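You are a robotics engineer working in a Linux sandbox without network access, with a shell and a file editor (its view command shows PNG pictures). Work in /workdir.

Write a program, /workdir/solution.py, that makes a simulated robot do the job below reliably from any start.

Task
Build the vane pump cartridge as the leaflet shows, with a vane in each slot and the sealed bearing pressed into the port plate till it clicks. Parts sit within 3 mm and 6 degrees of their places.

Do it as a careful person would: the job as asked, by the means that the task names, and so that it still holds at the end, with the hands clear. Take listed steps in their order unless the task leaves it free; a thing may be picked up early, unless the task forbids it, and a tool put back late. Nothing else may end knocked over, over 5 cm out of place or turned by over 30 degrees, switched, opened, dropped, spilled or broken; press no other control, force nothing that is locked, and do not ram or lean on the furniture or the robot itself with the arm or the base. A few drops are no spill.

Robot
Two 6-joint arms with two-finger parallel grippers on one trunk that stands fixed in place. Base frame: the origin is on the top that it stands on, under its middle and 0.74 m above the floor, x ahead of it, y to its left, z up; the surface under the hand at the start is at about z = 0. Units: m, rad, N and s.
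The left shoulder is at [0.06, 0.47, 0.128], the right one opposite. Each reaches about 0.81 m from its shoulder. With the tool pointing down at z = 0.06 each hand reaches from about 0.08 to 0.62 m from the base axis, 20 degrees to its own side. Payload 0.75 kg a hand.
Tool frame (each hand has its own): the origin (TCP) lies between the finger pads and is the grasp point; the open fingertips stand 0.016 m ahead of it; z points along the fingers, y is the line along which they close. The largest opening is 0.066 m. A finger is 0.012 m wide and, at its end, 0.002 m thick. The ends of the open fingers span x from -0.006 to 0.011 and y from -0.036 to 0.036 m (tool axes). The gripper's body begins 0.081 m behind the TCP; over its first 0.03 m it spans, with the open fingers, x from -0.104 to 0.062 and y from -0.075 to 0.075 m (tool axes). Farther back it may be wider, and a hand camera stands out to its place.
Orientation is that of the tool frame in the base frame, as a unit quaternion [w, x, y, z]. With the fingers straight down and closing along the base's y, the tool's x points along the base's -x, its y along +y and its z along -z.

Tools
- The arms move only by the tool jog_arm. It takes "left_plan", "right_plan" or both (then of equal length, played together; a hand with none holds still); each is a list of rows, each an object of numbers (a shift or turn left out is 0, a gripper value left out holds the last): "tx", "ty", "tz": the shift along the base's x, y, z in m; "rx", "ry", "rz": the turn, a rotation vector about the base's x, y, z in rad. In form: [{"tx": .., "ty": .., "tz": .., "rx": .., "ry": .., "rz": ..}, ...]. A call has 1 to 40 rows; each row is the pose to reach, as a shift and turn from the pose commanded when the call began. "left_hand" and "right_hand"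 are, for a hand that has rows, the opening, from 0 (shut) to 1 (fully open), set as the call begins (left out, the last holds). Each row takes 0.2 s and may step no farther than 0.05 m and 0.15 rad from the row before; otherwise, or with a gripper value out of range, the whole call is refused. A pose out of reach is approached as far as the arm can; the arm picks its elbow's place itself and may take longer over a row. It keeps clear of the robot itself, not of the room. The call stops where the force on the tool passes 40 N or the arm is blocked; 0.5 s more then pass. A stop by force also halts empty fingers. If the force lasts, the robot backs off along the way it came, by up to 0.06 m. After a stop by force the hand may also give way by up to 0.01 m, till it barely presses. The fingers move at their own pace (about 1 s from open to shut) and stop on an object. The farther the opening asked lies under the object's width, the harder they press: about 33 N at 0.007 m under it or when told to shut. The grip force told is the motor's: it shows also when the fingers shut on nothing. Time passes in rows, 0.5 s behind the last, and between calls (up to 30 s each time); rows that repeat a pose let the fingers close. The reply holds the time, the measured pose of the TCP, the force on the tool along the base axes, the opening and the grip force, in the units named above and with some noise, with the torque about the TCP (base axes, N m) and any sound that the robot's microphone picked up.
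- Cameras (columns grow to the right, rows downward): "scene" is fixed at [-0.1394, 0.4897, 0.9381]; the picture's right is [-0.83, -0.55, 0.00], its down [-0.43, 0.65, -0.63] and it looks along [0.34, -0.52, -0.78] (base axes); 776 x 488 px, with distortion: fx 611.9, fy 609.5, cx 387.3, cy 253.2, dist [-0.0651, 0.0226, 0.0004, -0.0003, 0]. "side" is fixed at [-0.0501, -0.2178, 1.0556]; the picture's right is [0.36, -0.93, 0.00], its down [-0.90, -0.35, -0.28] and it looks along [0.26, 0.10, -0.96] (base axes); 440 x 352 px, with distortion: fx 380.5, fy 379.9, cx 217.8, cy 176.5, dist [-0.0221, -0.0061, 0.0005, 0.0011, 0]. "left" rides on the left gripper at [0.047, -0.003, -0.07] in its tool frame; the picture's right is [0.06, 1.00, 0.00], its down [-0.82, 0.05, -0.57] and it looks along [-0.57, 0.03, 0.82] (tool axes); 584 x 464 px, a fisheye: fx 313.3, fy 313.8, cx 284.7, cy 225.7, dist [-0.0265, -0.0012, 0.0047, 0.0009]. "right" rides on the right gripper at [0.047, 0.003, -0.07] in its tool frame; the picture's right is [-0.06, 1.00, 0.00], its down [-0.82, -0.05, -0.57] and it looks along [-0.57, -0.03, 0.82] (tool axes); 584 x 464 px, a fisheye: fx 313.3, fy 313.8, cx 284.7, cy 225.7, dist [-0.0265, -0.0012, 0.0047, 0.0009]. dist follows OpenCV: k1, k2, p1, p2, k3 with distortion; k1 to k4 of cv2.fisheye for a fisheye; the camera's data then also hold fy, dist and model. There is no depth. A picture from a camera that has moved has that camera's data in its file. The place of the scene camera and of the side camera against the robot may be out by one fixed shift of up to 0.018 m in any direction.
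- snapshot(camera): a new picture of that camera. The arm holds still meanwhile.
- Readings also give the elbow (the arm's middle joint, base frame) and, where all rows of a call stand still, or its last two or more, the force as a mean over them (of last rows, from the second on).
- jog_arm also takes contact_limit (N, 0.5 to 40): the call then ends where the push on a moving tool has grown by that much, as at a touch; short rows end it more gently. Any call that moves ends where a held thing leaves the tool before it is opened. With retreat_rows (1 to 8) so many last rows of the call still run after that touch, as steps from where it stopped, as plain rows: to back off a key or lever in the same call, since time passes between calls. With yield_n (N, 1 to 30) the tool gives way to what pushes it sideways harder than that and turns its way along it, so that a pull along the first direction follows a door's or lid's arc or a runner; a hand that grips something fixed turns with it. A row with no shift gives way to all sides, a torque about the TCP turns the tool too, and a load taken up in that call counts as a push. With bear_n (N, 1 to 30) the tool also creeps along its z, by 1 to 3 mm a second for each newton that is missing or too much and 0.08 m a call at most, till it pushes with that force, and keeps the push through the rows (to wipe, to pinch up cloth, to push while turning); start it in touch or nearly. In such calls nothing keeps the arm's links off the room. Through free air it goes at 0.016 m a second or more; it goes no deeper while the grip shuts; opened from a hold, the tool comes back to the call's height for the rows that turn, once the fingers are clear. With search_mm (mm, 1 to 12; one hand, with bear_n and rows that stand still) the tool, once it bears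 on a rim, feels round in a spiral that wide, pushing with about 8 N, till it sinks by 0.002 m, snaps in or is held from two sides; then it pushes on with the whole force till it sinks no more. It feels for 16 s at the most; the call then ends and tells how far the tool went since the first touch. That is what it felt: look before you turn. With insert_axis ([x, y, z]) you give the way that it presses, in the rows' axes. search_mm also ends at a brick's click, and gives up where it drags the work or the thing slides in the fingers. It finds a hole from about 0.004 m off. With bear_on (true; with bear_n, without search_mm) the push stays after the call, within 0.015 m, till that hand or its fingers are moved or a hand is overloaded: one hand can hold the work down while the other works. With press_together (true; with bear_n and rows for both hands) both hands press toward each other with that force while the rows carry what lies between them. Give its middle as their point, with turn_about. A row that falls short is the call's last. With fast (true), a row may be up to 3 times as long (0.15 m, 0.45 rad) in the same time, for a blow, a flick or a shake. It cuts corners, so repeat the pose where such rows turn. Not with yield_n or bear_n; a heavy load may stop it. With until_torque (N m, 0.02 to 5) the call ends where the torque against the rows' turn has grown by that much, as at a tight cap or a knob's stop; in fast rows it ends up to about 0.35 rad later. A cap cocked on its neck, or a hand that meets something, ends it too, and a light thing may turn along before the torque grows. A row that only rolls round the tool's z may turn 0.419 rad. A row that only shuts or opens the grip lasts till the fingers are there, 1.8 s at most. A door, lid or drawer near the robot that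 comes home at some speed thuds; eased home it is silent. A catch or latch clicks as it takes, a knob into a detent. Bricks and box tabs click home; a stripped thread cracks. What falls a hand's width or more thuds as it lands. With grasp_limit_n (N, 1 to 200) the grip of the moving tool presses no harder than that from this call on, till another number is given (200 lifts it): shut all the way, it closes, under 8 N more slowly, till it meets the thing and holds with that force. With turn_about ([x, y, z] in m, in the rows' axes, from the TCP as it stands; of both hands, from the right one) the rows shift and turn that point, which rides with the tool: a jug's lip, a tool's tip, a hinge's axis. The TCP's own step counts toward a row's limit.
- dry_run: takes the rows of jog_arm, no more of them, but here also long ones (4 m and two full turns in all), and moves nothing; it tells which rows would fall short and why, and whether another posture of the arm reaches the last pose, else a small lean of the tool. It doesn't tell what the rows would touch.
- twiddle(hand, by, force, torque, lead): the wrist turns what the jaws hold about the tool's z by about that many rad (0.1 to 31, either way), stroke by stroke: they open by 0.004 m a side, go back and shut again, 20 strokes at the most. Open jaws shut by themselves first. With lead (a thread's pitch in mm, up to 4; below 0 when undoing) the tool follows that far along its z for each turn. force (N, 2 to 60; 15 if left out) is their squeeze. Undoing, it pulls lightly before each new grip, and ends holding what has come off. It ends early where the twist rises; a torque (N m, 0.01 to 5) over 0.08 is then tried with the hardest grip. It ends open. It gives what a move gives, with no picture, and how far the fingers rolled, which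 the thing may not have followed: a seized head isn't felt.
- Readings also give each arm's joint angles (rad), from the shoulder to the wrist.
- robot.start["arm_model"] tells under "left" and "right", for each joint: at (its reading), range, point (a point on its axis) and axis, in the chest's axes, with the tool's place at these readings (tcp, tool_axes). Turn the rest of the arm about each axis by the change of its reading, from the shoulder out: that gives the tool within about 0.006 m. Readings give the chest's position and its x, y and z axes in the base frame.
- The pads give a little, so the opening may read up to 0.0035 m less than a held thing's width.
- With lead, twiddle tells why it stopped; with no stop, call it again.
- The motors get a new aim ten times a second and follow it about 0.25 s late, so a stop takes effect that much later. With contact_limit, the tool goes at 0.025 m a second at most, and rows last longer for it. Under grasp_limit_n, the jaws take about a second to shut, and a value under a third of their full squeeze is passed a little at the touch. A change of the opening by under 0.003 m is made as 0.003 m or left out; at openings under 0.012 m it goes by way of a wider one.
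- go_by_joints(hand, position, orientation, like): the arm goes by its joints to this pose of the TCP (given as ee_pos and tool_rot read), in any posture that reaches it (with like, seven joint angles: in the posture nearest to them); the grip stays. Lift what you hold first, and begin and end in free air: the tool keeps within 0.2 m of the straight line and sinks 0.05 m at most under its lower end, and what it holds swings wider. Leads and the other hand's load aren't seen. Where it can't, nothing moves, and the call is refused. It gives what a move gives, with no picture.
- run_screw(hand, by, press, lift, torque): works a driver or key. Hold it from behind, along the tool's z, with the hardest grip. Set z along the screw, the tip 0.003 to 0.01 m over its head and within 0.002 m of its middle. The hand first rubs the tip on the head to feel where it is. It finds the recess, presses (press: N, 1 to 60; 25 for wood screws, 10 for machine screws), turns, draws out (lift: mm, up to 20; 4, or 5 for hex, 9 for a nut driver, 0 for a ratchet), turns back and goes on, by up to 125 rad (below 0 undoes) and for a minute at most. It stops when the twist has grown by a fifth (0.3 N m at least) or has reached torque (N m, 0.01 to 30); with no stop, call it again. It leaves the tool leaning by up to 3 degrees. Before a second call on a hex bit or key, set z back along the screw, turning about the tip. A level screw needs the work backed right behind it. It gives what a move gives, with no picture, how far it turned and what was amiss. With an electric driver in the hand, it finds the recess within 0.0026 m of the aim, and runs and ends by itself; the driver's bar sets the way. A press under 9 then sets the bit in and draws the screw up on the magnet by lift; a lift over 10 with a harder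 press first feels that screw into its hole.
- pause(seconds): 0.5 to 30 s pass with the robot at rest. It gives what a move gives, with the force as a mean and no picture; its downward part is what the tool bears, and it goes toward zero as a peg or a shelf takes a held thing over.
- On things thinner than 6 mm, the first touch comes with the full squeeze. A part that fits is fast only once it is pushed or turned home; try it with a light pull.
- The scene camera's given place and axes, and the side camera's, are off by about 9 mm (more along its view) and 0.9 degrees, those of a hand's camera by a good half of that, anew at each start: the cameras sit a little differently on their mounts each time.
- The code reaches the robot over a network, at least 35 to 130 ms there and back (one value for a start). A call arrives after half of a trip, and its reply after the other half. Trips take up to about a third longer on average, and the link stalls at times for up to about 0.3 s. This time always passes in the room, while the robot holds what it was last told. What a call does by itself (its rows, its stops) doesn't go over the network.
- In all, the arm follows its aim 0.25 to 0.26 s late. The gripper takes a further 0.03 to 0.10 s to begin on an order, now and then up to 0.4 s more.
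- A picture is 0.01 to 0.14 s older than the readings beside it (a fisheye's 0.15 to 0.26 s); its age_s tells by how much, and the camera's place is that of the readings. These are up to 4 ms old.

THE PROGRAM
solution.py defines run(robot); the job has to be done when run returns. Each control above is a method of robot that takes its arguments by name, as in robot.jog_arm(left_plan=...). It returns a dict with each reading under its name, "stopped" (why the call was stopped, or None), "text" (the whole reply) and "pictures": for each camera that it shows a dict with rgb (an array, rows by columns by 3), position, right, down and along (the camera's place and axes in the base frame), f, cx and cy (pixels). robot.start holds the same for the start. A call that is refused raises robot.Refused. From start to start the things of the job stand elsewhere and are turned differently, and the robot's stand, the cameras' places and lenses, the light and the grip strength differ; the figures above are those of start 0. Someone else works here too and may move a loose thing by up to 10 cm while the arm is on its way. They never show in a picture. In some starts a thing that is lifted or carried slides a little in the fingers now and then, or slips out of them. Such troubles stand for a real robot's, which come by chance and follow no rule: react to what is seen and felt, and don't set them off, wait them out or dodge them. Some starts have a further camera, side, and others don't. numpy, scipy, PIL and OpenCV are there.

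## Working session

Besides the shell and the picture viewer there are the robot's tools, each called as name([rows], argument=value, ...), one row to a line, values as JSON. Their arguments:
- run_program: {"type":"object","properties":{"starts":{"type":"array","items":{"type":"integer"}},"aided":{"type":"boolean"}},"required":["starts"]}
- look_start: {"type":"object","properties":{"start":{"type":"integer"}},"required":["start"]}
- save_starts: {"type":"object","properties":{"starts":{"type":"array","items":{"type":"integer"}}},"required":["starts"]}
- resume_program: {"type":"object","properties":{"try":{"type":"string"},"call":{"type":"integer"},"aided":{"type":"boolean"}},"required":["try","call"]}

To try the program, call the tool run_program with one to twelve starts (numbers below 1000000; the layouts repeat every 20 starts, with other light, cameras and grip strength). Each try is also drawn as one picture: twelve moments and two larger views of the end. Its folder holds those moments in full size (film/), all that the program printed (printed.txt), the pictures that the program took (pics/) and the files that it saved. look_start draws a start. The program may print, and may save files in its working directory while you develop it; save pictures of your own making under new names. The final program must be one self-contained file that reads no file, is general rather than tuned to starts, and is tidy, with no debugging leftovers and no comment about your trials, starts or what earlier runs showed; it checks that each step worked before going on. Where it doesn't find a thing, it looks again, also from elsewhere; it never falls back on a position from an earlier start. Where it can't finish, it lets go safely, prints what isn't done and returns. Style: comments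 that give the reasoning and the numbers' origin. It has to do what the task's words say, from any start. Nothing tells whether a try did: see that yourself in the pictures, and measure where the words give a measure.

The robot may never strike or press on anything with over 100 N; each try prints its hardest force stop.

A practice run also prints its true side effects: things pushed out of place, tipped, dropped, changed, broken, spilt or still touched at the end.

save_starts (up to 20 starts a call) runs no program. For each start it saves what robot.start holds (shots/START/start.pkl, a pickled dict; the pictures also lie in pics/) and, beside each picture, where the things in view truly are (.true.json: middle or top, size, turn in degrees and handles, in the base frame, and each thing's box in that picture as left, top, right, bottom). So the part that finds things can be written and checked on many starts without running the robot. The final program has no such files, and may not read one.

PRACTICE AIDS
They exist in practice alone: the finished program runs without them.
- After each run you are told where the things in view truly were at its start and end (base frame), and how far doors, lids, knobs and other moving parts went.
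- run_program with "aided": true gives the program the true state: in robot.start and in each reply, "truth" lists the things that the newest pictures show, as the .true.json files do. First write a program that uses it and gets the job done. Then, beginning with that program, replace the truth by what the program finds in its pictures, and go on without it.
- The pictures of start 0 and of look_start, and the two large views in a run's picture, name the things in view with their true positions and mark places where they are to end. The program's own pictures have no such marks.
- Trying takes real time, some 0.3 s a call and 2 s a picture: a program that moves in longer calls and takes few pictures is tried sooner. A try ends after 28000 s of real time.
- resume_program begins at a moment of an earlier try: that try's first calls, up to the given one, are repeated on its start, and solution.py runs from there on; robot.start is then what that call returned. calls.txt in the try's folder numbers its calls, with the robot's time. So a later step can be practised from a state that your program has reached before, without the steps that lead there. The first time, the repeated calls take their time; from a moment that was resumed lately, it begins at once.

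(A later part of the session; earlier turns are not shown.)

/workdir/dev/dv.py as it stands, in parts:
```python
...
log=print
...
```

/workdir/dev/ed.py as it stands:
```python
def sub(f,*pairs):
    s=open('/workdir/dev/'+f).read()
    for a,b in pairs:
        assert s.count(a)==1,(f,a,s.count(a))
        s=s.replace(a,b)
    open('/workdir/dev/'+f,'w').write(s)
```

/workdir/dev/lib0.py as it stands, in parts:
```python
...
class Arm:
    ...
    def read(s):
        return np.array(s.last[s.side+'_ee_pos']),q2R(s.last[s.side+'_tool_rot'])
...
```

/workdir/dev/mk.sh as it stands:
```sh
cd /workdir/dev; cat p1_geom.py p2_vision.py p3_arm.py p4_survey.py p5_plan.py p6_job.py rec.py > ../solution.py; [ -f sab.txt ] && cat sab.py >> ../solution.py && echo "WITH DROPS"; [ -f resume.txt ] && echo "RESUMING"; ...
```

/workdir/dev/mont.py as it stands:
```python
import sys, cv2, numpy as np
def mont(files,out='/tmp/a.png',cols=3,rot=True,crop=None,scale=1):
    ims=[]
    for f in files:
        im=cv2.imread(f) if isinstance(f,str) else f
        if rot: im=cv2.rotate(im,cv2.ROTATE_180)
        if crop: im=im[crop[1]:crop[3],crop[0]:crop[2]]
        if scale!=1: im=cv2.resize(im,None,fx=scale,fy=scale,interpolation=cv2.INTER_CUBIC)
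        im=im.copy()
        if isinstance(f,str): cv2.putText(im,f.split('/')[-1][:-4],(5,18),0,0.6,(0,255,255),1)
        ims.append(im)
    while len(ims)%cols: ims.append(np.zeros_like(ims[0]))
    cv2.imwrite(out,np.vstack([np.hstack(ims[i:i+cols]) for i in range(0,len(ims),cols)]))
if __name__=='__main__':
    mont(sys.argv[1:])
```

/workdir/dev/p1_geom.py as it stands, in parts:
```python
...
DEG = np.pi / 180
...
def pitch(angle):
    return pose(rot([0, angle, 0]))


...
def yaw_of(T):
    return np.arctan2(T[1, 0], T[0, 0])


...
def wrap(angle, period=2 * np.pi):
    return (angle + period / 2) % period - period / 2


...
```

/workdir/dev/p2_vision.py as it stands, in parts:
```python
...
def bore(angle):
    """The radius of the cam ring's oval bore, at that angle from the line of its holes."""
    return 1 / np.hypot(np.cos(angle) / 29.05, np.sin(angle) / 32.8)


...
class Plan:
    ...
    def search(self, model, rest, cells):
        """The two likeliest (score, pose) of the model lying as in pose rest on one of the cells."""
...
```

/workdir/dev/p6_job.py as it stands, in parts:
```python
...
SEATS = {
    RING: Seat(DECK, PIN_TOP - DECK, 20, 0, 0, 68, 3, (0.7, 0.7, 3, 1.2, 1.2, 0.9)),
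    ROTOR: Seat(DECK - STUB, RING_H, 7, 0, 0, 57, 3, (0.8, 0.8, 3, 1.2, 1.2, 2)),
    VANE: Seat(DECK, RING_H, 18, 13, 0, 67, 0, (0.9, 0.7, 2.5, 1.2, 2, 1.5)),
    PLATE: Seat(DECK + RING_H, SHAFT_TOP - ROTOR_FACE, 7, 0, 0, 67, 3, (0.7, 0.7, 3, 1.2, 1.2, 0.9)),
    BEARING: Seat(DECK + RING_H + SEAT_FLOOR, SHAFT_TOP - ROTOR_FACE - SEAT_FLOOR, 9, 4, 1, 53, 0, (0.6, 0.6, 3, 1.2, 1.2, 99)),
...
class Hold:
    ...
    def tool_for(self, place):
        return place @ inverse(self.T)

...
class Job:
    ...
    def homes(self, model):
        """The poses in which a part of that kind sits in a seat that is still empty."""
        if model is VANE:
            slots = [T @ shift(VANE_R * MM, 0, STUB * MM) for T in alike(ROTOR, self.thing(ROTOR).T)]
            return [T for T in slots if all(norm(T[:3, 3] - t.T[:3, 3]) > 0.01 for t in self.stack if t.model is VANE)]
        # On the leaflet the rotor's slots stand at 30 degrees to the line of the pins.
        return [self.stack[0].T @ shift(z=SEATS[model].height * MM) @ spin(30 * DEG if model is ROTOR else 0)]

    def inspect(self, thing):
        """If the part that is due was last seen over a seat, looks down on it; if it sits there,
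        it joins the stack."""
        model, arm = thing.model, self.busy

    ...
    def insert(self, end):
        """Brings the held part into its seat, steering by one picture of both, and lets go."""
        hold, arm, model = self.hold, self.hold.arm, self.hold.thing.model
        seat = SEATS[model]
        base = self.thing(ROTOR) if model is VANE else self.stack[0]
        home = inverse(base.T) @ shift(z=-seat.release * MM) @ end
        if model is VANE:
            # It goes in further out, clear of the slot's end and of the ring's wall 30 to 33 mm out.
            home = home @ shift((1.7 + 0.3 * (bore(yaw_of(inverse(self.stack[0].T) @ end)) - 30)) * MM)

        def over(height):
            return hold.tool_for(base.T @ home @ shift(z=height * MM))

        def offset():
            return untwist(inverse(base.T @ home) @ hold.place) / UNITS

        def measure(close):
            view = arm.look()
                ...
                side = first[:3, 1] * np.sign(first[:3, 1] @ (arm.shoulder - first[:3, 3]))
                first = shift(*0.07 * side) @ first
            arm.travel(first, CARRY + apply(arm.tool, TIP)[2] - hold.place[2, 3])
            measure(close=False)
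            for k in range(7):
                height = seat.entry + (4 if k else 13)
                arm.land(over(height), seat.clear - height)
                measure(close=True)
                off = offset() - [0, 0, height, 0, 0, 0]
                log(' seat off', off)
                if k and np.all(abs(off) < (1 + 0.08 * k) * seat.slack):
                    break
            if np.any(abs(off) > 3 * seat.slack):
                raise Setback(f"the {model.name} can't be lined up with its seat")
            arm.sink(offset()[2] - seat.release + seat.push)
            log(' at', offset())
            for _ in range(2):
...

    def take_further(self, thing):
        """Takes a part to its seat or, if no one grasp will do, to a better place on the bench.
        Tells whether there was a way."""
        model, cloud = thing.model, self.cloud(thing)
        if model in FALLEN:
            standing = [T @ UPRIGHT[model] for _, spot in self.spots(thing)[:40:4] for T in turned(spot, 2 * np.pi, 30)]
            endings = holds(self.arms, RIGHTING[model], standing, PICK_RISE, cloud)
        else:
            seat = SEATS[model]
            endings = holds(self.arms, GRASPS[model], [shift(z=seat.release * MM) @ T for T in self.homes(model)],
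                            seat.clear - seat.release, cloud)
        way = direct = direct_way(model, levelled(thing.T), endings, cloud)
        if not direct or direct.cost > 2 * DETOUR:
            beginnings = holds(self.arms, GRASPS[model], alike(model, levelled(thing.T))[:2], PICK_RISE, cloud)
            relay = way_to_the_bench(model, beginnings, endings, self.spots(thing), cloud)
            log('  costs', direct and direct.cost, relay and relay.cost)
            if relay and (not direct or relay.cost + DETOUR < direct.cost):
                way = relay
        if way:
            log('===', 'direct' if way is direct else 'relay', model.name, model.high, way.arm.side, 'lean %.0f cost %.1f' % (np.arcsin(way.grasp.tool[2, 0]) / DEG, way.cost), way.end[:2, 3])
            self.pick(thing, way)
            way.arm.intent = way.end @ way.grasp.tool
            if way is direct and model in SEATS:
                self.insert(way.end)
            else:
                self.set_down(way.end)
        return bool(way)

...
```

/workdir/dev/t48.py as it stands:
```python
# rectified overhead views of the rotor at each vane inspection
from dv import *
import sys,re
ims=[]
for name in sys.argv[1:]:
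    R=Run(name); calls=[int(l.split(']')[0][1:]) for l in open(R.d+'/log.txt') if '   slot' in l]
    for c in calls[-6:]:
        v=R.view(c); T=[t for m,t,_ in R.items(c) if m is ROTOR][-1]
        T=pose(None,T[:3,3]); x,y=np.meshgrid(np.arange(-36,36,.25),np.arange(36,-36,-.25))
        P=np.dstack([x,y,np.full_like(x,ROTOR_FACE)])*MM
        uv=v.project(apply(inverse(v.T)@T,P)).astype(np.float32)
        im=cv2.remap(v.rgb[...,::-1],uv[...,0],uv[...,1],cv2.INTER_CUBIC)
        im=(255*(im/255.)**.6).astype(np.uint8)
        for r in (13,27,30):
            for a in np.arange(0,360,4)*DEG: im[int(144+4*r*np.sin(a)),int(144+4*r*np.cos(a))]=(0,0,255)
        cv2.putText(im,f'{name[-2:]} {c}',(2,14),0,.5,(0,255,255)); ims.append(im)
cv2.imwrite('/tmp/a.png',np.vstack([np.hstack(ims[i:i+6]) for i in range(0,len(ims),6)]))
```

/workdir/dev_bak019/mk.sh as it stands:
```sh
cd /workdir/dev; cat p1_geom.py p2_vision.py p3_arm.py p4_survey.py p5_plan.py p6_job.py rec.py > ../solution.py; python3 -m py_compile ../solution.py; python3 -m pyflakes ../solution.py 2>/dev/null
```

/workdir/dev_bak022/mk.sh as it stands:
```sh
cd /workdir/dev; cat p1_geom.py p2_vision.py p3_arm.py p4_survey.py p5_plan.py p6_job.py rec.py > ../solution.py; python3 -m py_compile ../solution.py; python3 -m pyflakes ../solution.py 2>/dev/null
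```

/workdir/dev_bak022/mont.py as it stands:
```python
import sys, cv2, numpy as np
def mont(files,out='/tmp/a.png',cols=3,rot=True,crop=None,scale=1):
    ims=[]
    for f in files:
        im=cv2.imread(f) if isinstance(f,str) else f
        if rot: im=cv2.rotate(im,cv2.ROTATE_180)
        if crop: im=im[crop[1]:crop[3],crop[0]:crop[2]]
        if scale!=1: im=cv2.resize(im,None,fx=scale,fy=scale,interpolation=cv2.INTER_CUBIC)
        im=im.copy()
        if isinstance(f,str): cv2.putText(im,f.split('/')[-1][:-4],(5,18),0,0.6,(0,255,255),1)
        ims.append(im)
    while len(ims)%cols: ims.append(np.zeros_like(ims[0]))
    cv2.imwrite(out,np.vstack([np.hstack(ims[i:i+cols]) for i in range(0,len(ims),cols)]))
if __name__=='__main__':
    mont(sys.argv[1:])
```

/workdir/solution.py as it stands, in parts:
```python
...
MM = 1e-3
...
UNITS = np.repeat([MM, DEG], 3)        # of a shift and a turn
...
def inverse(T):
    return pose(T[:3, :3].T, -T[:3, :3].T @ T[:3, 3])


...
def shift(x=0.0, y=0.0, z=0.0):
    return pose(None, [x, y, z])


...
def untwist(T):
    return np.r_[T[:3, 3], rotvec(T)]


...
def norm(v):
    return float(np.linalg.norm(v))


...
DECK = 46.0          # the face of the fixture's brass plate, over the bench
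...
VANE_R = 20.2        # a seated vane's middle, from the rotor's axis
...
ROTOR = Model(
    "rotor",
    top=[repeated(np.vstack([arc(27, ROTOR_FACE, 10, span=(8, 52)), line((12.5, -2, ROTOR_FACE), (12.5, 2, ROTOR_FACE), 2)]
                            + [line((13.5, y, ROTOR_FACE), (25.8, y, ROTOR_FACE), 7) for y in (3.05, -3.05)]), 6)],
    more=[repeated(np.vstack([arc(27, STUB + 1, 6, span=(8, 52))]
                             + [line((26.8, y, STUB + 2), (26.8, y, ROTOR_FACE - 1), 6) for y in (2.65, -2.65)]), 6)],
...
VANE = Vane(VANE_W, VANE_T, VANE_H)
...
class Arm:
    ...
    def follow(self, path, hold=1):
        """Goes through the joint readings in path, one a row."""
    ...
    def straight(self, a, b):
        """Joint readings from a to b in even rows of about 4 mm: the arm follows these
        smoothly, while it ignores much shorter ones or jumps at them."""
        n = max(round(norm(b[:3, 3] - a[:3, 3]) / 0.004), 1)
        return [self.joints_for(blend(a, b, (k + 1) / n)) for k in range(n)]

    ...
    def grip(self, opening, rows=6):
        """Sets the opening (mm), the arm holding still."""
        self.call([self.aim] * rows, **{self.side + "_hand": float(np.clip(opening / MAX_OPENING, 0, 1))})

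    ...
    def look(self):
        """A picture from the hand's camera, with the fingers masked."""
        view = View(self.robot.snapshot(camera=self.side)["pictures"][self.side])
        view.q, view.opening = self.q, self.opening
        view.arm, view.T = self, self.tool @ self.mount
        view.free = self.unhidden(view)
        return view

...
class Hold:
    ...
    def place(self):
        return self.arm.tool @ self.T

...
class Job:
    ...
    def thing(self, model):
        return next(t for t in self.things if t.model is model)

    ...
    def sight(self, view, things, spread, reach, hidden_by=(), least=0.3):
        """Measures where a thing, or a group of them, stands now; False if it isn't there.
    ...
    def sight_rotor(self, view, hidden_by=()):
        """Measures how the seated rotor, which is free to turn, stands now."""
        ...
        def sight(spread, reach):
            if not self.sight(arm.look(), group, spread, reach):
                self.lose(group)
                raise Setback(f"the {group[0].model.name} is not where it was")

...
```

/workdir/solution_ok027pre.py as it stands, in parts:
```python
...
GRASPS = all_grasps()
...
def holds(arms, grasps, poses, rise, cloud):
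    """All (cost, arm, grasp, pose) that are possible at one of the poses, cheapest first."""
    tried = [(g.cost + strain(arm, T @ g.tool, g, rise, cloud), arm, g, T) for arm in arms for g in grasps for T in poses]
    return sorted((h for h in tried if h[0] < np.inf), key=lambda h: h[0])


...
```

View /tmp/a.png

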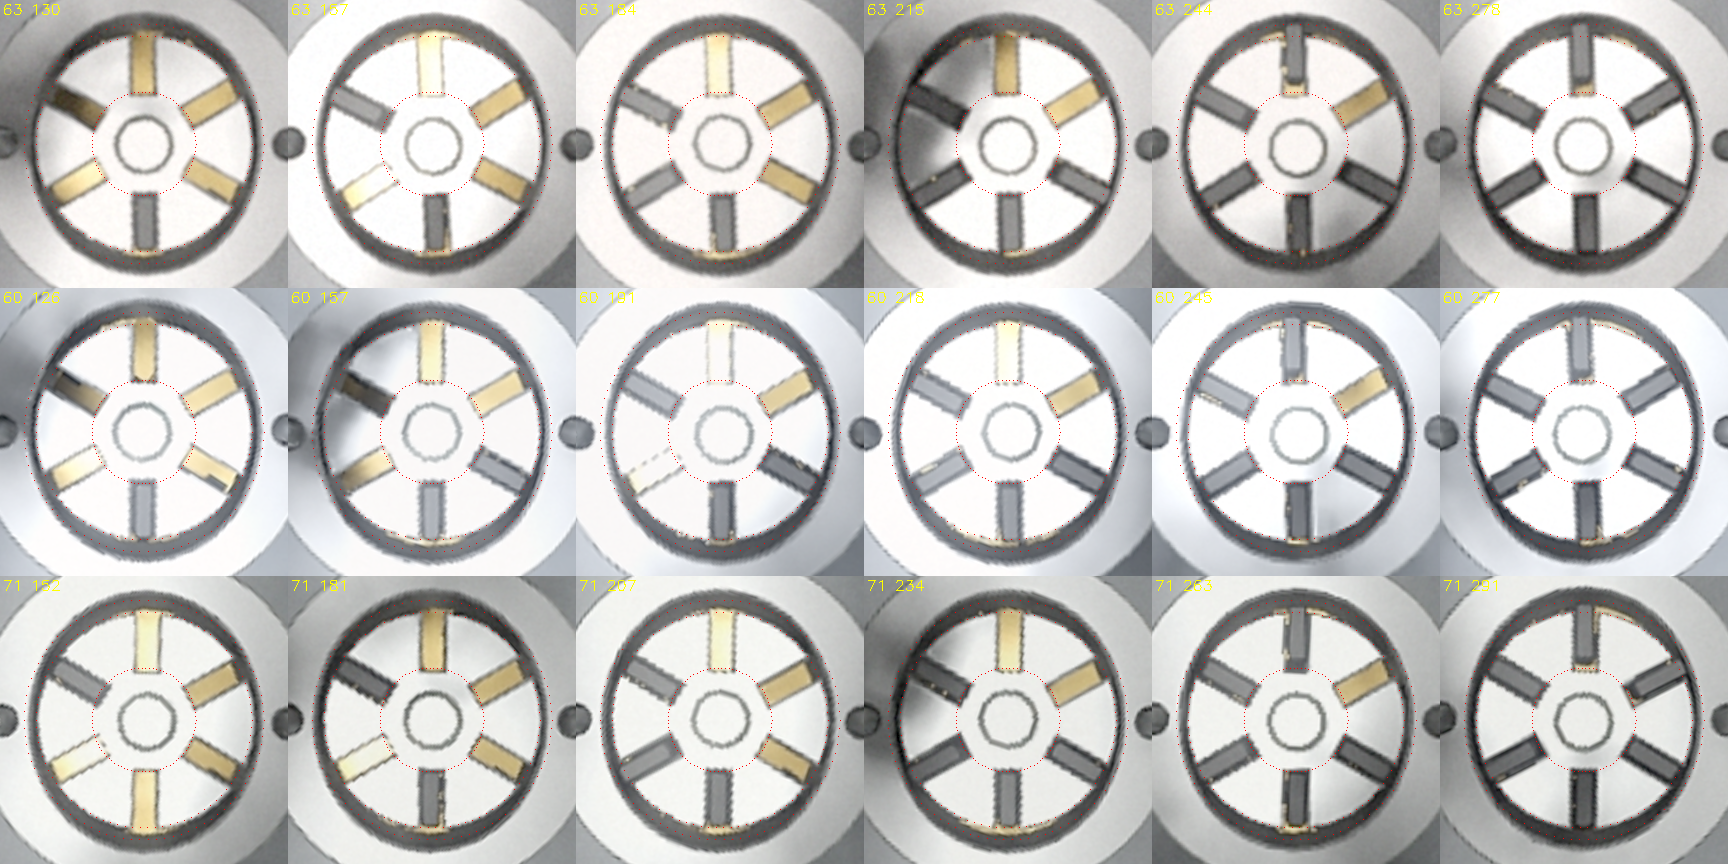

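```bash
cd /workdir/dev; cat > t49.py <<'E'
from dv import *
import sys,re
rows=[]
for d in sorted(sum([glob.glob(f'/workdir/runs/{a}*') for a in sys.argv[1:]],[])):
    L=open(d+'/log.txt').read().split('\n'); fx=None
    for l in L:
        if '] fixture [' in l: fx=np.array(re.findall(r'-?\d+\.\d*',l)[:2],float)
        if '=== direct vane' in l:
            side='right' if 'right' in l else 'left'; lean=int(re.search(r'lean (-?\d+)',l)[1]); p=np.array(re.findall(r'-?\d+\.\d*',l.split('[')[-1]),float)*1e3
        if ' tuck r' in l:
            r,dx,dy,dz=map(float,re.findall(r'-?\d+\.\d*',l)[:4])
            a=np.arctan2(*(p-fx)[::-1])/DEG; a=round((a-30)/60)*60+30
            h=np.arctan2(fx[1]-(-470 if side=='right' else 470),fx[0]-60)/DEG
            rows.append((abs(wrap((a-h)*DEG))/DEG,d[-11:],a,lean,r,r-18.2,-dx,r+dx,dy,dz))
for r in sorted(rows): print('%4.0f %s slot %4d lean %3d r %.1f cmd %.1f got %.1f end %.1f dy %.1f dz %.1f'%r)
E
python3 t49.py 028 029
```

```text
  21 028_start60 slot   90 lean   0 r 23.1 cmd 4.9 got 4.3 end 18.8 dy 1.0 dz -1.9
  21 028_start63 slot   90 lean   0 r 23.1 cmd 4.9 got 4.5 end 18.6 dy 0.6 dz -2.1
  24 029_start78 slot  -30 lean -10 r 21.8 cmd 3.6 got 1.0 end 20.8 dy 0.2 dz -2.3
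  24 028_start72 slot  -30 lean -25 r 21.6 cmd 3.4 got 1.6 end 20.0 dy 0.4 dz -1.8
  25 029_start76 slot  -30 lean -10 r 22.4 cmd 4.2 got 2.6 end 19.8 dy 1.3 dz -0.6
  26 028_start65 slot   90 lean -10 r 22.9 cmd 4.7 got 2.9 end 20.0 dy 0.7 dz -0.2
  28 029_start71 slot   90 lean -10 r 22.4 cmd 4.2 got 2.3 end 20.1 dy 0.9 dz -2.7
  29 029_start79 slot  -30 lean -15 r 21.1 cmd 2.9 got 0.6 end 20.5 dy 0.4 dz -1.1
  32 029_start71 slot   30 lean -10 r 22.4 cmd 4.2 got 1.3 end 21.1 dy -0.7 dz -1.4
  32 029_start70 slot  -30 lean -10 r 22.6 cmd 4.4 got 2.5 end 20.1 dy 0.7 dz -3.3
  34 028_start65 slot   30 lean -10 r 21.7 cmd 3.5 got 2.3 end 19.4 dy -0.6 dz -0.2
  34 029_start75 slot  -30 lean -10 r 22.0 cmd 3.8 got 1.0 end 21.0 dy 0.9 dz -0.4
  39 028_start63 slot   30 lean  -5 r 23.1 cmd 4.9 got 1.9 end 21.2 dy -1.0 dz 0.3
  39 028_start60 slot   30 lean  -5 r 21.9 cmd 3.7 got 0.8 end 21.1 dy -0.4 dz -1.0
  81 028_start60 slot  150 lean -10 r 21.4 cmd 3.2 got 1.8 end 19.6 dy 0.1 dz -2.8
  81 028_start63 slot  150 lean -10 r 21.7 cmd 3.5 got 2.1 end 19.6 dy 0.3 dz -1.2
  84 029_start78 slot   30 lean -10 r 20.9 cmd 2.7 got -0.1 end 21.0 dy 0.1 dz -0.0
  84 028_start72 slot   30 lean -20 r 21.5 cmd 3.3 got 0.9 end 20.6 dy 0.0 dz -0.7
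  85 029_start76 slot   30 lean -10 r 21.7 cmd 3.5 got 1.6 end 20.1 dy 0.2 dz -1.2
  86 028_start65 slot  150 lean -10 r 21.8 cmd 3.6 got 0.3 end 21.5 dy 0.0 dz -1.1
  88 029_start71 slot  150 lean -10 r 21.7 cmd 3.5 got 1.0 end 20.7 dy 0.0 dz -0.6
  89 029_start79 slot   30 lean -15 r 21.9 cmd 3.7 got -0.1 end 22.0 dy 0.2 dz -0.1
  91 029_start79 slot -150 lean -15 r 20.8 cmd 2.6 got -0.0 end 20.8 dy 0.0 dz -0.0
  92 029_start71 slot  -30 lean -10 r 22.4 cmd 4.2 got 1.6 end 20.8 dy -0.4 dz -2.6
  92 029_start70 slot   30 lean -20 r 21.6 cmd 3.4 got 0.5 end 21.1 dy -0.4 dz -1.0
  92 028_start74 slot   30 lean -10 r 21.4 cmd 3.2 got 0.7 end 20.7 dy 0.0 dz -1.6
  94 028_start65 slot  -30 lean -10 r 21.9 cmd 3.7 got 1.2 end 20.7 dy -0.0 dz -0.5
  94 029_start75 slot   30 lean -15 r 22.2 cmd 4.0 got 0.1 end 22.1 dy 0.1 dz -0.3
  95 029_start76 slot -150 lean -25 r 22.2 cmd 4.0 got 1.2 end 21.0 dy -0.4 dz -1.3
  96 028_start72 slot -150 lean -30 r 22.1 cmd 3.9 got 2.1 end 20.0 dy -0.4 dz -1.6
  96 029_start78 slot -150 lean -15 r 22.0 cmd 3.8 got 1.9 end 20.1 dy -0.1 dz -2.6
  97 028_start74 slot  -30 lean -30 r 21.9 cmd 3.7 got 1.2 end 20.7 dy 0.6 dz -0.1
  99 028_start63 slot  -30 lean -10 r 22.1 cmd 3.9 got -0.1 end 22.2 dy -0.2 dz -0.5
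  99 028_start60 slot  -30 lean -10 r 21.0 cmd 2.8 got 0.5 end 20.5 dy -0.6 dz -3.4
 137 029_start75 slot -150 lean -25 r 21.2 cmd 3.0 got 0.5 end 20.7 dy 0.1 dz -1.1
 141 028_start60 slot -150 lean -10 r 22.5 cmd 4.3 got 2.1 end 20.4 dy -0.1 dz -1.5
 141 028_start63 slot -150 lean -15 r 21.2 cmd 3.0 got 1.3 end 19.9 dy -0.4 dz -0.8
 143 029_start70 slot -150 lean -15 r 21.9 cmd 3.7 got 2.0 end 19.9 dy -0.2 dz -1.7
 143 028_start74 slot -150 lean -15 r 21.7 cmd 3.5 got 1.5 end 20.2 dy -0.3 dz -0.4
 144 029_start78 slot   90 lean -10 r 21.3 cmd 3.1 got 0.6 end 20.7 dy -0.1 dz -0.2
 144 028_start72 slot   90 lean -10 r 22.6 cmd 4.4 got 2.0 end 20.6 dy 0.1 dz -2.2
 145 029_start76 slot   90 lean -35 r 22.2 cmd 4.0 got 2.8 end 19.4 dy -0.4 dz -1.3
 146 029_start75 slot  150 lean -10 r 21.4 cmd 3.2 got 1.0 end 20.4 dy 0.4 dz 0.2
 146 028_start65 slot -150 lean -15 r 22.0 cmd 3.8 got 1.5 end 20.5 dy -1.0 dz -1.7
 148 028_start74 slot  150 lean -20 r 20.8 cmd 2.6 got 1.5 end 19.3 dy 0.5 dz -0.6
 148 029_start70 slot  150 lean -10 r 21.4 cmd 3.2 got 0.9 end 20.4 dy 0.0 dz 0.3
 148 029_start71 slot -150 lean -15 r 21.8 cmd 3.6 got 0.1 end 21.7 dy -0.5 dz -1.1
 149 029_start79 slot   90 lean -10 r 22.9 cmd 4.7 got 1.9 end 21.0 dy -0.3 dz 0.2
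 151 029_start79 slot  150 lean -10 r 20.9 cmd 2.7 got 0.9 end 20.0 dy 0.7 dz -0.8
 152 029_start71 slot  -90 lean -10 r 22.9 cmd 4.7 got 2.2 end 20.7 dy 0.3 dz -2.2
 152 029_start70 slot   90 lean -10 r 21.1 cmd 2.9 got 0.9 end 20.2 dy -0.5 dz -0.6
 152 028_start74 slot   90 lean -10 r 23.1 cmd 4.9 got 3.0 end 20.1 dy -0.8 dz 0.3
 154 028_start65 slot  -90 lean -10 r 22.1 cmd 3.9 got 1.9 end 20.2 dy 0.0 dz -1.5
 154 029_start75 slot   90 lean -10 r 23.1 cmd 4.9 got 1.7 end 21.4 dy -0.1 dz -1.6
 155 029_start76 slot  150 lean -15 r 20.7 cmd 2.5 got 1.4 end 19.3 dy 0.8 dz -0.8
 156 028_start72 slot  150 lean -10 r 22.3 cmd 4.1 got 1.4 end 20.9 dy 0.8 dz -1.1
 156 029_start78 slot  150 lean -10 r 21.8 cmd 3.6 got 1.5 end 20.3 dy 0.1 dz -0.8
 157 028_start74 slot  -90 lean -10 r 22.4 cmd 4.2 got 1.5 end 20.9 dy 0.6 dz -0.7
 157 029_start70 slot  -90 lean -15 r 21.3 cmd 3.1 got 0.3 end 21.0 dy -0.3 dz -1.7
 158 029_start79 slot  -90 lean -25 r 21.7 cmd 3.5 got 0.6 end 21.1 dy -0.2 dz 0.2
 159 028_start63 slot  -90 lean -10 r 22.0 cmd 3.8 got 2.0 end 20.0 dy 0.0 dz -2.4
 159 029_start78 slot  -90 lean -35 r 22.1 cmd 3.9 got 2.1 end 20.0 dy 1.0 dz -1.3
 159 028_start60 slot  -90 lean -10 r 22.2 cmd 4.0 got 2.6 end 19.6 dy 0.4 dz -1.2
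 160 028_start72 slot  -90 lean -35 r 23.2 cmd 5.0 got 1.7 end 21.5 dy 0.4 dz -0.1
 160 029_start76 slot  -90 lean -35 r 23.1 cmd 4.9 got 3.1 end 20.0 dy 0.6 dz -1.5
 163 029_start75 slot  -90 lean -20 r 21.8 cmd 3.6 got 1.0 end 20.8 dy 0.5 dz -0.8
```

```bash
cd /workdir/dev; ls ../runs/028_start63/state_*; cat > x1.py <<'E'

# ---- experiment
PUSH = %s
def _tuck(self):
    arm = self.hold.arm
    def peek(tag):
        view = arm.look(); cover = [(VANE, self.hold.place)]
        keep = [(t, t.T) for t in self.stack]
        self.sight(view, self.stack, (3, 3, 3, 1, 1, 1), 10, cover, least=0.4)
        self.sight_rotor(view, cover)
        print(tag, 'seen r', norm((self.hold.place - self.thing(ROTOR).T)[:2, 3]) / MM, untwist(inverse(keep[0][1]) @ self.stack[0].T) / UNITS, arm.reply[arm.side + '_force'])
        for t, T in keep: t.T = T
    peek('before')
    out = (self.hold.place - self.thing(ROTOR).T)[:2, 3]
    inwards = shift(*out * ((VANE_R - PUSH) * MM / norm(out) - 1))
    before = self.hold.place
    arm.follow(arm.straight(arm.target, inwards @ arm.target))
    print(' tuck r %%.1f ->' %% (norm(out) / MM), untwist(inverse(before) @ self.hold.place) / UNITS)
    peek('after')
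    arm.grip(self.hold.grasp.opening)
    peek('open')
Job.tuck_in = _tuck
_st = Job.step; _n = []
def _few(self):
    _n.append(1)
    if len(_n) > 3: raise SystemExit
    return _st(self)
Job.step = _few
def run(robot, _r=run):
    try: _r(robot)
    except SystemExit: pass
E
echo /workdir/runs/028_start63/state_215.pkl > resume.txt; sh mk.sh; python3 - <<'E'
open('/workdir/solution.py','a').write(open('/workdir/dev/x1.py').read() % 2)
E
```

```text
../runs/028_start63/state_100.pkl
../runs/028_start63/state_103.pkl
../runs/028_start63/state_127.pkl
../runs/028_start63/state_130.pkl
../runs/028_start63/state_154.pkl
../runs/028_start63/state_157.pkl
../runs/028_start63/state_181.pkl
../runs/028_start63/state_184.pkl
../runs/028_start63/state_212.pkl
../runs/028_start63/state_215.pkl
../runs/028_start63/state_241.pkl
../runs/028_start63/state_244.pkl
../runs/028_start63/state_275.pkl
../runs/028_start63/state_278.pkl
../runs/028_start63/state_306.pkl
../runs/028_start63/state_309.pkl
../runs/028_start63/state_316.pkl
../runs/028_start63/state_323.pkl
../runs/028_start63/state_348.pkl
../runs/028_start63/state_351.pkl
../runs/028_start63/state_43.pkl
../runs/028_start63/state_71.pkl
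../runs/028_start63/state_74.pkl
RESUMING
```

resume_program(try="028_start63", call=215)

```text
start 63: the program ran to its end; ended at 600 s after 35 calls; force stops 0; side effects: none; picture: runs/030_start63/film.png
truly, at the start (base frame, m): cam ring middle [0.381, 0.166, 0.012], turned 141.0 degrees; slotted rotor middle [0.091, 0.033, 0.036], turned -7.0 degrees; carbon vane middle [0.195, -0.137, 0.016], turned 24.0 degrees; carbon vane middle [0.208, -0.167, 0.016], turned 24.0 degrees; carbon vane middle [0.221, -0.196, 0.016], turned 24.0 degrees; carbon vane middle [0.234, -0.225, 0.016], turned 24.0 degrees; carbon vane middle [0.247, -0.254, 0.016], turned 24.0 degrees; carbon vane middle [0.26, -0.284, 0.016], turned 24.0 degrees; port plate middle [0.399, -0.033, 0.01], turned -155.0 degrees; sealed bearing middle [0.107, -0.203, 0.005], turned 42.0 degrees; vane rack middle [0.227, -0.211, 0.006], turned -66.0 degrees; leaflet middle [0.587, 0.106, 0.133], turned -92.0 degrees; rotor block middle [0.27, 0.285, 0.008], turned -90.0 degrees
truly, at the end (base frame, m): cam ring middle [0.235, 0.0, 0.058], turned 90.0 degrees; slotted rotor middle [0.235, 0.0, 0.068], turned 152.0 degrees; carbon vane middle [0.193, -0.141, 0.016], turned 23.0 degrees; carbon vane middle [0.234, 0.019, 0.058], turned -89.0 degrees; carbon vane middle [0.254, -0.01, 0.058], turned 152.0 degrees; carbon vane middle [0.218, -0.011, 0.058], turned -148.0 degrees; carbon vane middle [0.216, 0.01, 0.058], turned -27.0 degrees; carbon vane middle [0.236, -0.02, 0.058], turned -88.0 degrees; port plate middle [0.399, -0.033, 0.01], turned -155.0 degrees; sealed bearing middle [0.107, -0.203, 0.005], turned 42.0 degrees; vane rack middle [0.225, -0.214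, 0.006], turned -67.0 degrees; rotor block middle [0.27, 0.285, 0.008], turned -90.0 degrees; leaflet middle [0.587, 0.106, 0.133], turned -92.0 degrees
before seen r 22.919221583278958 [-0.32  0.05 -0.07  0.23 -0.3  -0.14] [1.0, 2.1, 3.9]
 tuck r 22.9 -> [-3.71  0.34 -2.12  0.24  0.24 -0.1 ]
after seen r 19.438162369873762 [-0.18 -0.19 -0.08  0.17 -0.1  -0.15] [5.5, 18.0, -0.6]
open seen r 19.33445681809095 [-0.06 -0.27 -0.06  0.1  -0.06 -0.18] [-0.4, -1.6, -0.8]
```

```bash
cd /workdir/dev; cat > x2.py <<'E'

# ---- experiment
PUSH, HOLD, EXTRA = %s
def _tuck(self):
    arm = self.hold.arm
    out = (self.hold.place - self.thing(ROTOR).T)[:2, 3]
    inwards = shift(*out * ((VANE_R - PUSH) * MM / norm(out) - 1))
    before = self.hold.place
    arm.follow(arm.straight(arm.target, inwards @ arm.target), hold=HOLD)
    print(' tuck r %%.1f ->' %% (norm(out) / MM), untwist(inverse(before) @ self.hold.place) / UNITS, arm.reply[arm.side + '_force'], 'z', self.hold.place[2, 3] / MM - DECK)
    before = self.hold.place
    arm.grip(self.hold.grasp.opening)
    print(' open', untwist(inverse(before) @ self.hold.place) / UNITS, arm.reply[arm.side + '_force'])
Job.tuck_in = _tuck
_st = Job.step; _n = []
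def _few(self):
    _n.append(1)
    if len(_n) > 3: raise SystemExit
    return _st(self)
Job.step = _few
def run(robot, _r=run):
    try: _r(robot)
    except SystemExit: pass
E
cat > mx.sh <<'E'
sh mk.sh; python3 -c "
open('/workdir/solution.py','a').write(open('/workdir/dev/$1').read() % '$2')"
E
sh mx.sh x2.py "2,1,0"
```

```text
RESUMING
```

resume_program(try="028_start63", call=215)

```text
start 63: the program ran to its end; ended at 583 s after 26 calls; force stops 0; side effects: none; picture: runs/031_start63/film.png
truly, at the start (base frame, m): cam ring middle [0.381, 0.166, 0.012], turned 141.0 degrees; slotted rotor middle [0.091, 0.033, 0.036], turned -7.0 degrees; carbon vane middle [0.195, -0.137, 0.016], turned 24.0 degrees; carbon vane middle [0.208, -0.167, 0.016], turned 24.0 degrees; carbon vane middle [0.221, -0.196, 0.016], turned 24.0 degrees; carbon vane middle [0.234, -0.225, 0.016], turned 24.0 degrees; carbon vane middle [0.247, -0.254, 0.016], turned 24.0 degrees; carbon vane middle [0.26, -0.284, 0.016], turned 24.0 degrees; port plate middle [0.399, -0.033, 0.01], turned -155.0 degrees; sealed bearing middle [0.107, -0.203, 0.005], turned 42.0 degrees; vane rack middle [0.227, -0.211, 0.006], turned -66.0 degrees; leaflet middle [0.587, 0.106, 0.133], turned -92.0 degrees; rotor block middle [0.27, 0.285, 0.008], turned -90.0 degrees
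truly, at the end (base frame, m): cam ring middle [0.235, 0.0, 0.058], turned 90.0 degrees; slotted rotor middle [0.235, 0.0, 0.068], turned 152.0 degrees; carbon vane middle [0.193, -0.141, 0.016], turned 23.0 degrees; carbon vane middle [0.234, 0.02, 0.058], turned -88.0 degrees; carbon vane middle [0.254, -0.01, 0.058], turned 152.0 degrees; carbon vane middle [0.218, -0.011, 0.058], turned -148.0 degrees; carbon vane middle [0.216, 0.01, 0.058], turned -27.0 degrees; carbon vane middle [0.236, -0.02, 0.058], turned -88.0 degrees; port plate middle [0.399, -0.033, 0.01], turned -155.0 degrees; sealed bearing middle [0.107, -0.203, 0.005], turned 42.0 degrees; vane rack middle [0.224, -0.214, 0.006], turned -67.0 degrees; rotor block middle [0.27, 0.285, 0.008], turned -90.0 degrees; leaflet middle [0.587, 0.106, 0.133], turned -92.0 degrees
 tuck r 22.3 -> [-2.48  0.51 -1.14 -0.16  0.17  0.07] [5.5, 15.0, -0.7] z 15.06904035420623
 open [-0.53  0.17  0.09  0.08  0.08  0.  ] [-0.7, -2.1, -1.4]
```

resume_program(try="028_start63", call=215)

```text
start 63: the program ran to its end; ended at 593 s after 30 calls; force stops 0; side effects: none; picture: runs/032_start63/film.png
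truly, at the start (base frame, m): cam ring middle [0.381, 0.166, 0.012], turned 141.0 degrees; slotted rotor middle [0.091, 0.033, 0.036], turned -7.0 degrees; carbon vane middle [0.195, -0.137, 0.016], turned 24.0 degrees; carbon vane middle [0.208, -0.167, 0.016], turned 24.0 degrees; carbon vane middle [0.221, -0.196, 0.016], turned 24.0 degrees; carbon vane middle [0.234, -0.225, 0.016], turned 24.0 degrees; carbon vane middle [0.247, -0.254, 0.016], turned 24.0 degrees; carbon vane middle [0.26, -0.284, 0.016], turned 24.0 degrees; port plate middle [0.399, -0.033, 0.01], turned -155.0 degrees; sealed bearing middle [0.107, -0.203, 0.005], turned 42.0 degrees; vane rack middle [0.227, -0.211, 0.006], turned -66.0 degrees; leaflet middle [0.587, 0.106, 0.133], turned -92.0 degrees; rotor block middle [0.27, 0.285, 0.008], turned -90.0 degrees
truly, at the end (base frame, m): cam ring middle [0.235, 0.0, 0.058], turned 90.0 degrees; slotted rotor middle [0.235, 0.0, 0.068], turned 152.0 degrees; carbon vane middle [0.194, -0.141, 0.016], turned 23.0 degrees; carbon vane middle [0.234, 0.019, 0.058], turned -88.0 degrees; carbon vane middle [0.254, -0.01, 0.058], turned 152.0 degrees; carbon vane middle [0.218, -0.011, 0.058], turned -148.0 degrees; carbon vane middle [0.216, 0.01, 0.058], turned -27.0 degrees; carbon vane middle [0.236, -0.02, 0.058], turned -88.0 degrees; port plate middle [0.399, -0.033, 0.01], turned -155.0 degrees; sealed bearing middle [0.107, -0.203, 0.005], turned 42.0 degrees; vane rack middle [0.225, -0.214, 0.006], turned -67.0 degrees; rotor block middle [0.27, 0.285, 0.008], turned -90.0 degrees; leaflet middle [0.587, 0.106, 0.133], turned -92.0 degrees
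 tuck r 23.1 -> [-4.05  0.21 -1.8   0.07 -0.25 -0.04] [5.5, 19.3, -1.8] z 12.938754708305659
 open [-0.1  0.   0.1 -0.  -0.  -0. ] [0.0, -0.9, -0.2]
```

```bash
cd /workdir/dev; mkdir -p ../dev_bak029; cp p?_*.py rec.py ../dev_bak029/; cat > /tmp/e.py <<'E'
import sys; sys.path.insert(0,'/workdir/dev')
from ed import sub
sub('p6_job.py',
('''        if model is VANE:
            # It goes in further out, clear of the slot's end and of the ring's wall 30 to 33 mm out.
            home = home @ shift((1.7 + 0.3 * (bore(yaw_of(inverse(self.stack[0].T) @ end)) - 30)) * MM)

        def over(height):
            return hold.tool_for(base.T @ home @ shift(z=height * MM))

        def offset():
            return untwist(inverse(base.T @ home) @ hold.place) / UNITS
''','''
        def over(height):
            return hold.tool_for(base.T @ shift(z=height * MM) @ home)

        def offset(height=0):
            return untwist(inverse(base.T @ shift(z=height * MM) @ home) @ hold.place) / UNITS
'''),
("off = offset() - [0, 0, height, 0, 0, 0]","off = offset(height)"),
('''            seat = SEATS[model]
            endings = holds(self.arms, GRASPS[model], [shift(z=seat.release * MM) @ T for T in self.homes(model)],
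                            seat.clear - seat.release, cloud)
''','''            endings = holds(self.arms, GRASPS[model], self.releases(model), SEATS[model].clear - SEATS[model].release, cloud)
'''),
('''    def take_further(self, thing):
''','''    def releases(self, model):
        """The poses to which a part of that kind is brought down, one for each empty seat."""
        poses = [shift(z=SEATS[model].release * MM) @ T for T in self.homes(model)]
        if model is not VANE:
            return poses
        # A vane goes in further out, clear of the slot's end and of the ring's wall 30 to 33 mm
        # out.  It leans outwards: falling on its outer corner, it is thrown inwards, not outwards.
        rooms = [bore(yaw_of(inverse(self.stack[0].T) @ T)) - 30 for T in poses]
        return [T @ shift((1.7 + 0.3 * room) * MM) @ pitch((2 + room) * DEG) for T, room in zip(poses, rooms)]

    def take_further(self, thing):
'''))
E
python3 /tmp/e.py; sh mx.sh x2.py "2,1,0"
```

```text
RESUMING
```

resume_program(try="028_start63", call=215)

```text
start 63: the program ran to its end; ended at 597 s after 31 calls; force stops 0; side effects: none; picture: runs/033_start63/film.png
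truly, at the start (base frame, m): cam ring middle [0.381, 0.166, 0.012], turned 141.0 degrees; slotted rotor middle [0.091, 0.033, 0.036], turned -7.0 degrees; carbon vane middle [0.195, -0.137, 0.016], turned 24.0 degrees; carbon vane middle [0.208, -0.167, 0.016], turned 24.0 degrees; carbon vane middle [0.221, -0.196, 0.016], turned 24.0 degrees; carbon vane middle [0.234, -0.225, 0.016], turned 24.0 degrees; carbon vane middle [0.247, -0.254, 0.016], turned 24.0 degrees; carbon vane middle [0.26, -0.284, 0.016], turned 24.0 degrees; port plate middle [0.399, -0.033, 0.01], turned -155.0 degrees; sealed bearing middle [0.107, -0.203, 0.005], turned 42.0 degrees; vane rack middle [0.227, -0.211, 0.006], turned -66.0 degrees; leaflet middle [0.587, 0.106, 0.133], turned -92.0 degrees; rotor block middle [0.27, 0.285, 0.008], turned -90.0 degrees
truly, at the end (base frame, m): cam ring middle [0.235, 0.0, 0.058], turned 90.0 degrees; slotted rotor middle [0.235, 0.0, 0.068], turned 151.0 degrees; carbon vane middle [0.193, -0.141, 0.016], turned 23.0 degrees; carbon vane middle [0.252, 0.01, 0.058], turned -149.0 degrees; carbon vane middle [0.254, -0.01, 0.058], turned 151.0 degrees; carbon vane middle [0.218, -0.011, 0.058], turned -148.0 degrees; carbon vane middle [0.216, 0.01, 0.058], turned -27.0 degrees; carbon vane middle [0.235, -0.02, 0.058], turned -89.0 degrees; port plate middle [0.399, -0.033, 0.01], turned -155.0 degrees; sealed bearing middle [0.107, -0.203, 0.005], turned 42.0 degrees; vane rack middle [0.224, -0.214, 0.006], turned -67.0 degrees; rotor block middle [0.27, 0.285, 0.008], turned -90.0 degrees; leaflet middle [0.587, 0.106, 0.133], turned -92.0 degrees
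 tuck r 21.6 -> [-1.76 -0.86 -0.98 -0.11  0.03 -0.01] [7.9, 16.7, -0.2] z 12.99557305429503
 open [-0.14 -0.03  0.09 -0.   -0.    0.11] [-0.9, -1.3, -1.0]
```

```bash
cd /workdir/dev; cat ../runs/033_start63/log.txt | cut -c1-150
```

```text
[0] === direct vane [ 7.   2.4 24. ] right lean 0 cost 3.3 [0.26 0.01]
[3]   sight vane rack 3 score 0.90 n 334 [ 0.03  1.7   0.    0.03 -0.33  0.15] tilt 1.4
[4]   land 0 [-0.1   0.73 -0.24]
[5]   sight vane rack 3 score 0.85 n 246 [-0.09 -0.54  0.11  1.14  0.19 -0.01] tilt 0.4
[5]  pick off [ 0.44  0.79  0.21  0.21  0.18 -0.1 ]
[6]   land 1 [ 0.39 -0.21  1.1 ]
[7]   sight vane rack 3 score 0.81 n 193 [-0.2  -0.05 -0.35 -0.5  -0.14 -0.08] tilt 0.9
[7]  pick off [-0.2  -0.14 -1.34 -0.42 -0.02  0.28]
[8]  closed 3.7 33.0 [1.3, -0.8, 4.8]
[10]  lifted 3.7 [0.1, -0.8, -5.3]
[11]   held vane score 0.99 n 29 [-0.21  0.06 -0.16 -0.05  1.12  0.02] w 3.7 y -0.1
[14]   held vane score 0.88 n 30 [ 0.13  0.    0.05 -0.06 -0.31  0.08] w 3.7 y -0.1
[14]   sight fixture 7 score 0.72 n 585 [-1.78  1.18 -0.04  0.34  0.63  0.18] tilt 0.7
[14]   rotor ['0.73', '0.72', '0.71'] n 140 [ 0.31 -0.1  -0.02 -0.6  -0.34  0.05]
[15]   land 0 [-0.95 -0.28 -0.49]
[16]   sight fixture 7 score 0.59 n 423 [-0.12 -0.82  0.31 -0.02  0.06 -0.02] tilt 0.6
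[16]   rotor ['0.56', '0.36', '0.35'] n 88 [ 0.16  0.38  0.01 -0.03 -0.06 -0.39]
[16]  seat off [-0.61  0.65 -0.82  0.01  0.03  0.37]
[17]   land 1 [-1.02  2.04  2.62]
[18]   sight fixture 7 score 0.56 n 410 [ 0.1  -0.24  0.59  0.09  0.04 -0.09] tilt 0.7
[18]   rotor ['0.37', '0.35', '0.38'] n 89 [ 0.26 -0.11 -0.02 -0.06  0.01 -0.96]
[18]  seat off [ 0.36  2.84  2.05  0.14 -0.38  0.39]
[19]   land 2 [ 1.78 -0.43 -0.08]
[20]   sight fixture 7 score 0.60 n 375 [ 0.09  0.25 -0.04 -0.06 -0.07 -0.03] tilt 0.7
[20]   rotor ['0.47', '0.38', '0.39'] n 67 [ 0.22 -0.09 -0.03  0.01  0.04 -0.08]
[20]  seat off [ 0.89 -1.41  0.02  0.1  -0.    0.03]
[21]   land 3 [0.12 0.09 0.5 ]
[22]   sight fixture 7 score 0.58 n 387 [-0.06  0.23  0.31  0.08  0.01 -0.09] tilt 0.7
[22]   rotor ['0.42', '0.36', '0.35'] n 73 [ 0.1  -0.15 -0.01 -0.08  0.03  0.17]
[22]  seat off [ 0.19  0.02  0.19  0.1  -0.11  0.11]
[23]   sink 8.0 lag -0.1 [0.04 0.02] [0.9, 1.4, 3.8]
[24]   sink 7.2 lag -0.3 [-0.14 -0.25] [-0.2, 1.0, 2.9]
[24]  at [-0.7  -0.21 12.67  0.02  0.03  0.18]
[31]   sight fixture 7 score 0.73 n 733 [ 1.58  0.22 -1.31 -0.05 -0.43  0.05] tilt 1.1
[31]   rotor ['0.78', '0.72', '0.74'] n 184 [-0.69 -0.51 -0.03  0.21  0.34 -0.64]
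[31]    slot 18 brassy 0.00
[31]    faces [0.09 0.07 0.03 0.03 0.04 0.05 0.05 0.04 0.08]
[31]  seated True [0. 0. 0. 0. 0. 0.]
[31] cpu 2.354349245
```

```bash
cd /workdir/dev; rm -f resume.txt; sh mk.sh
```

```text
(no output)
```

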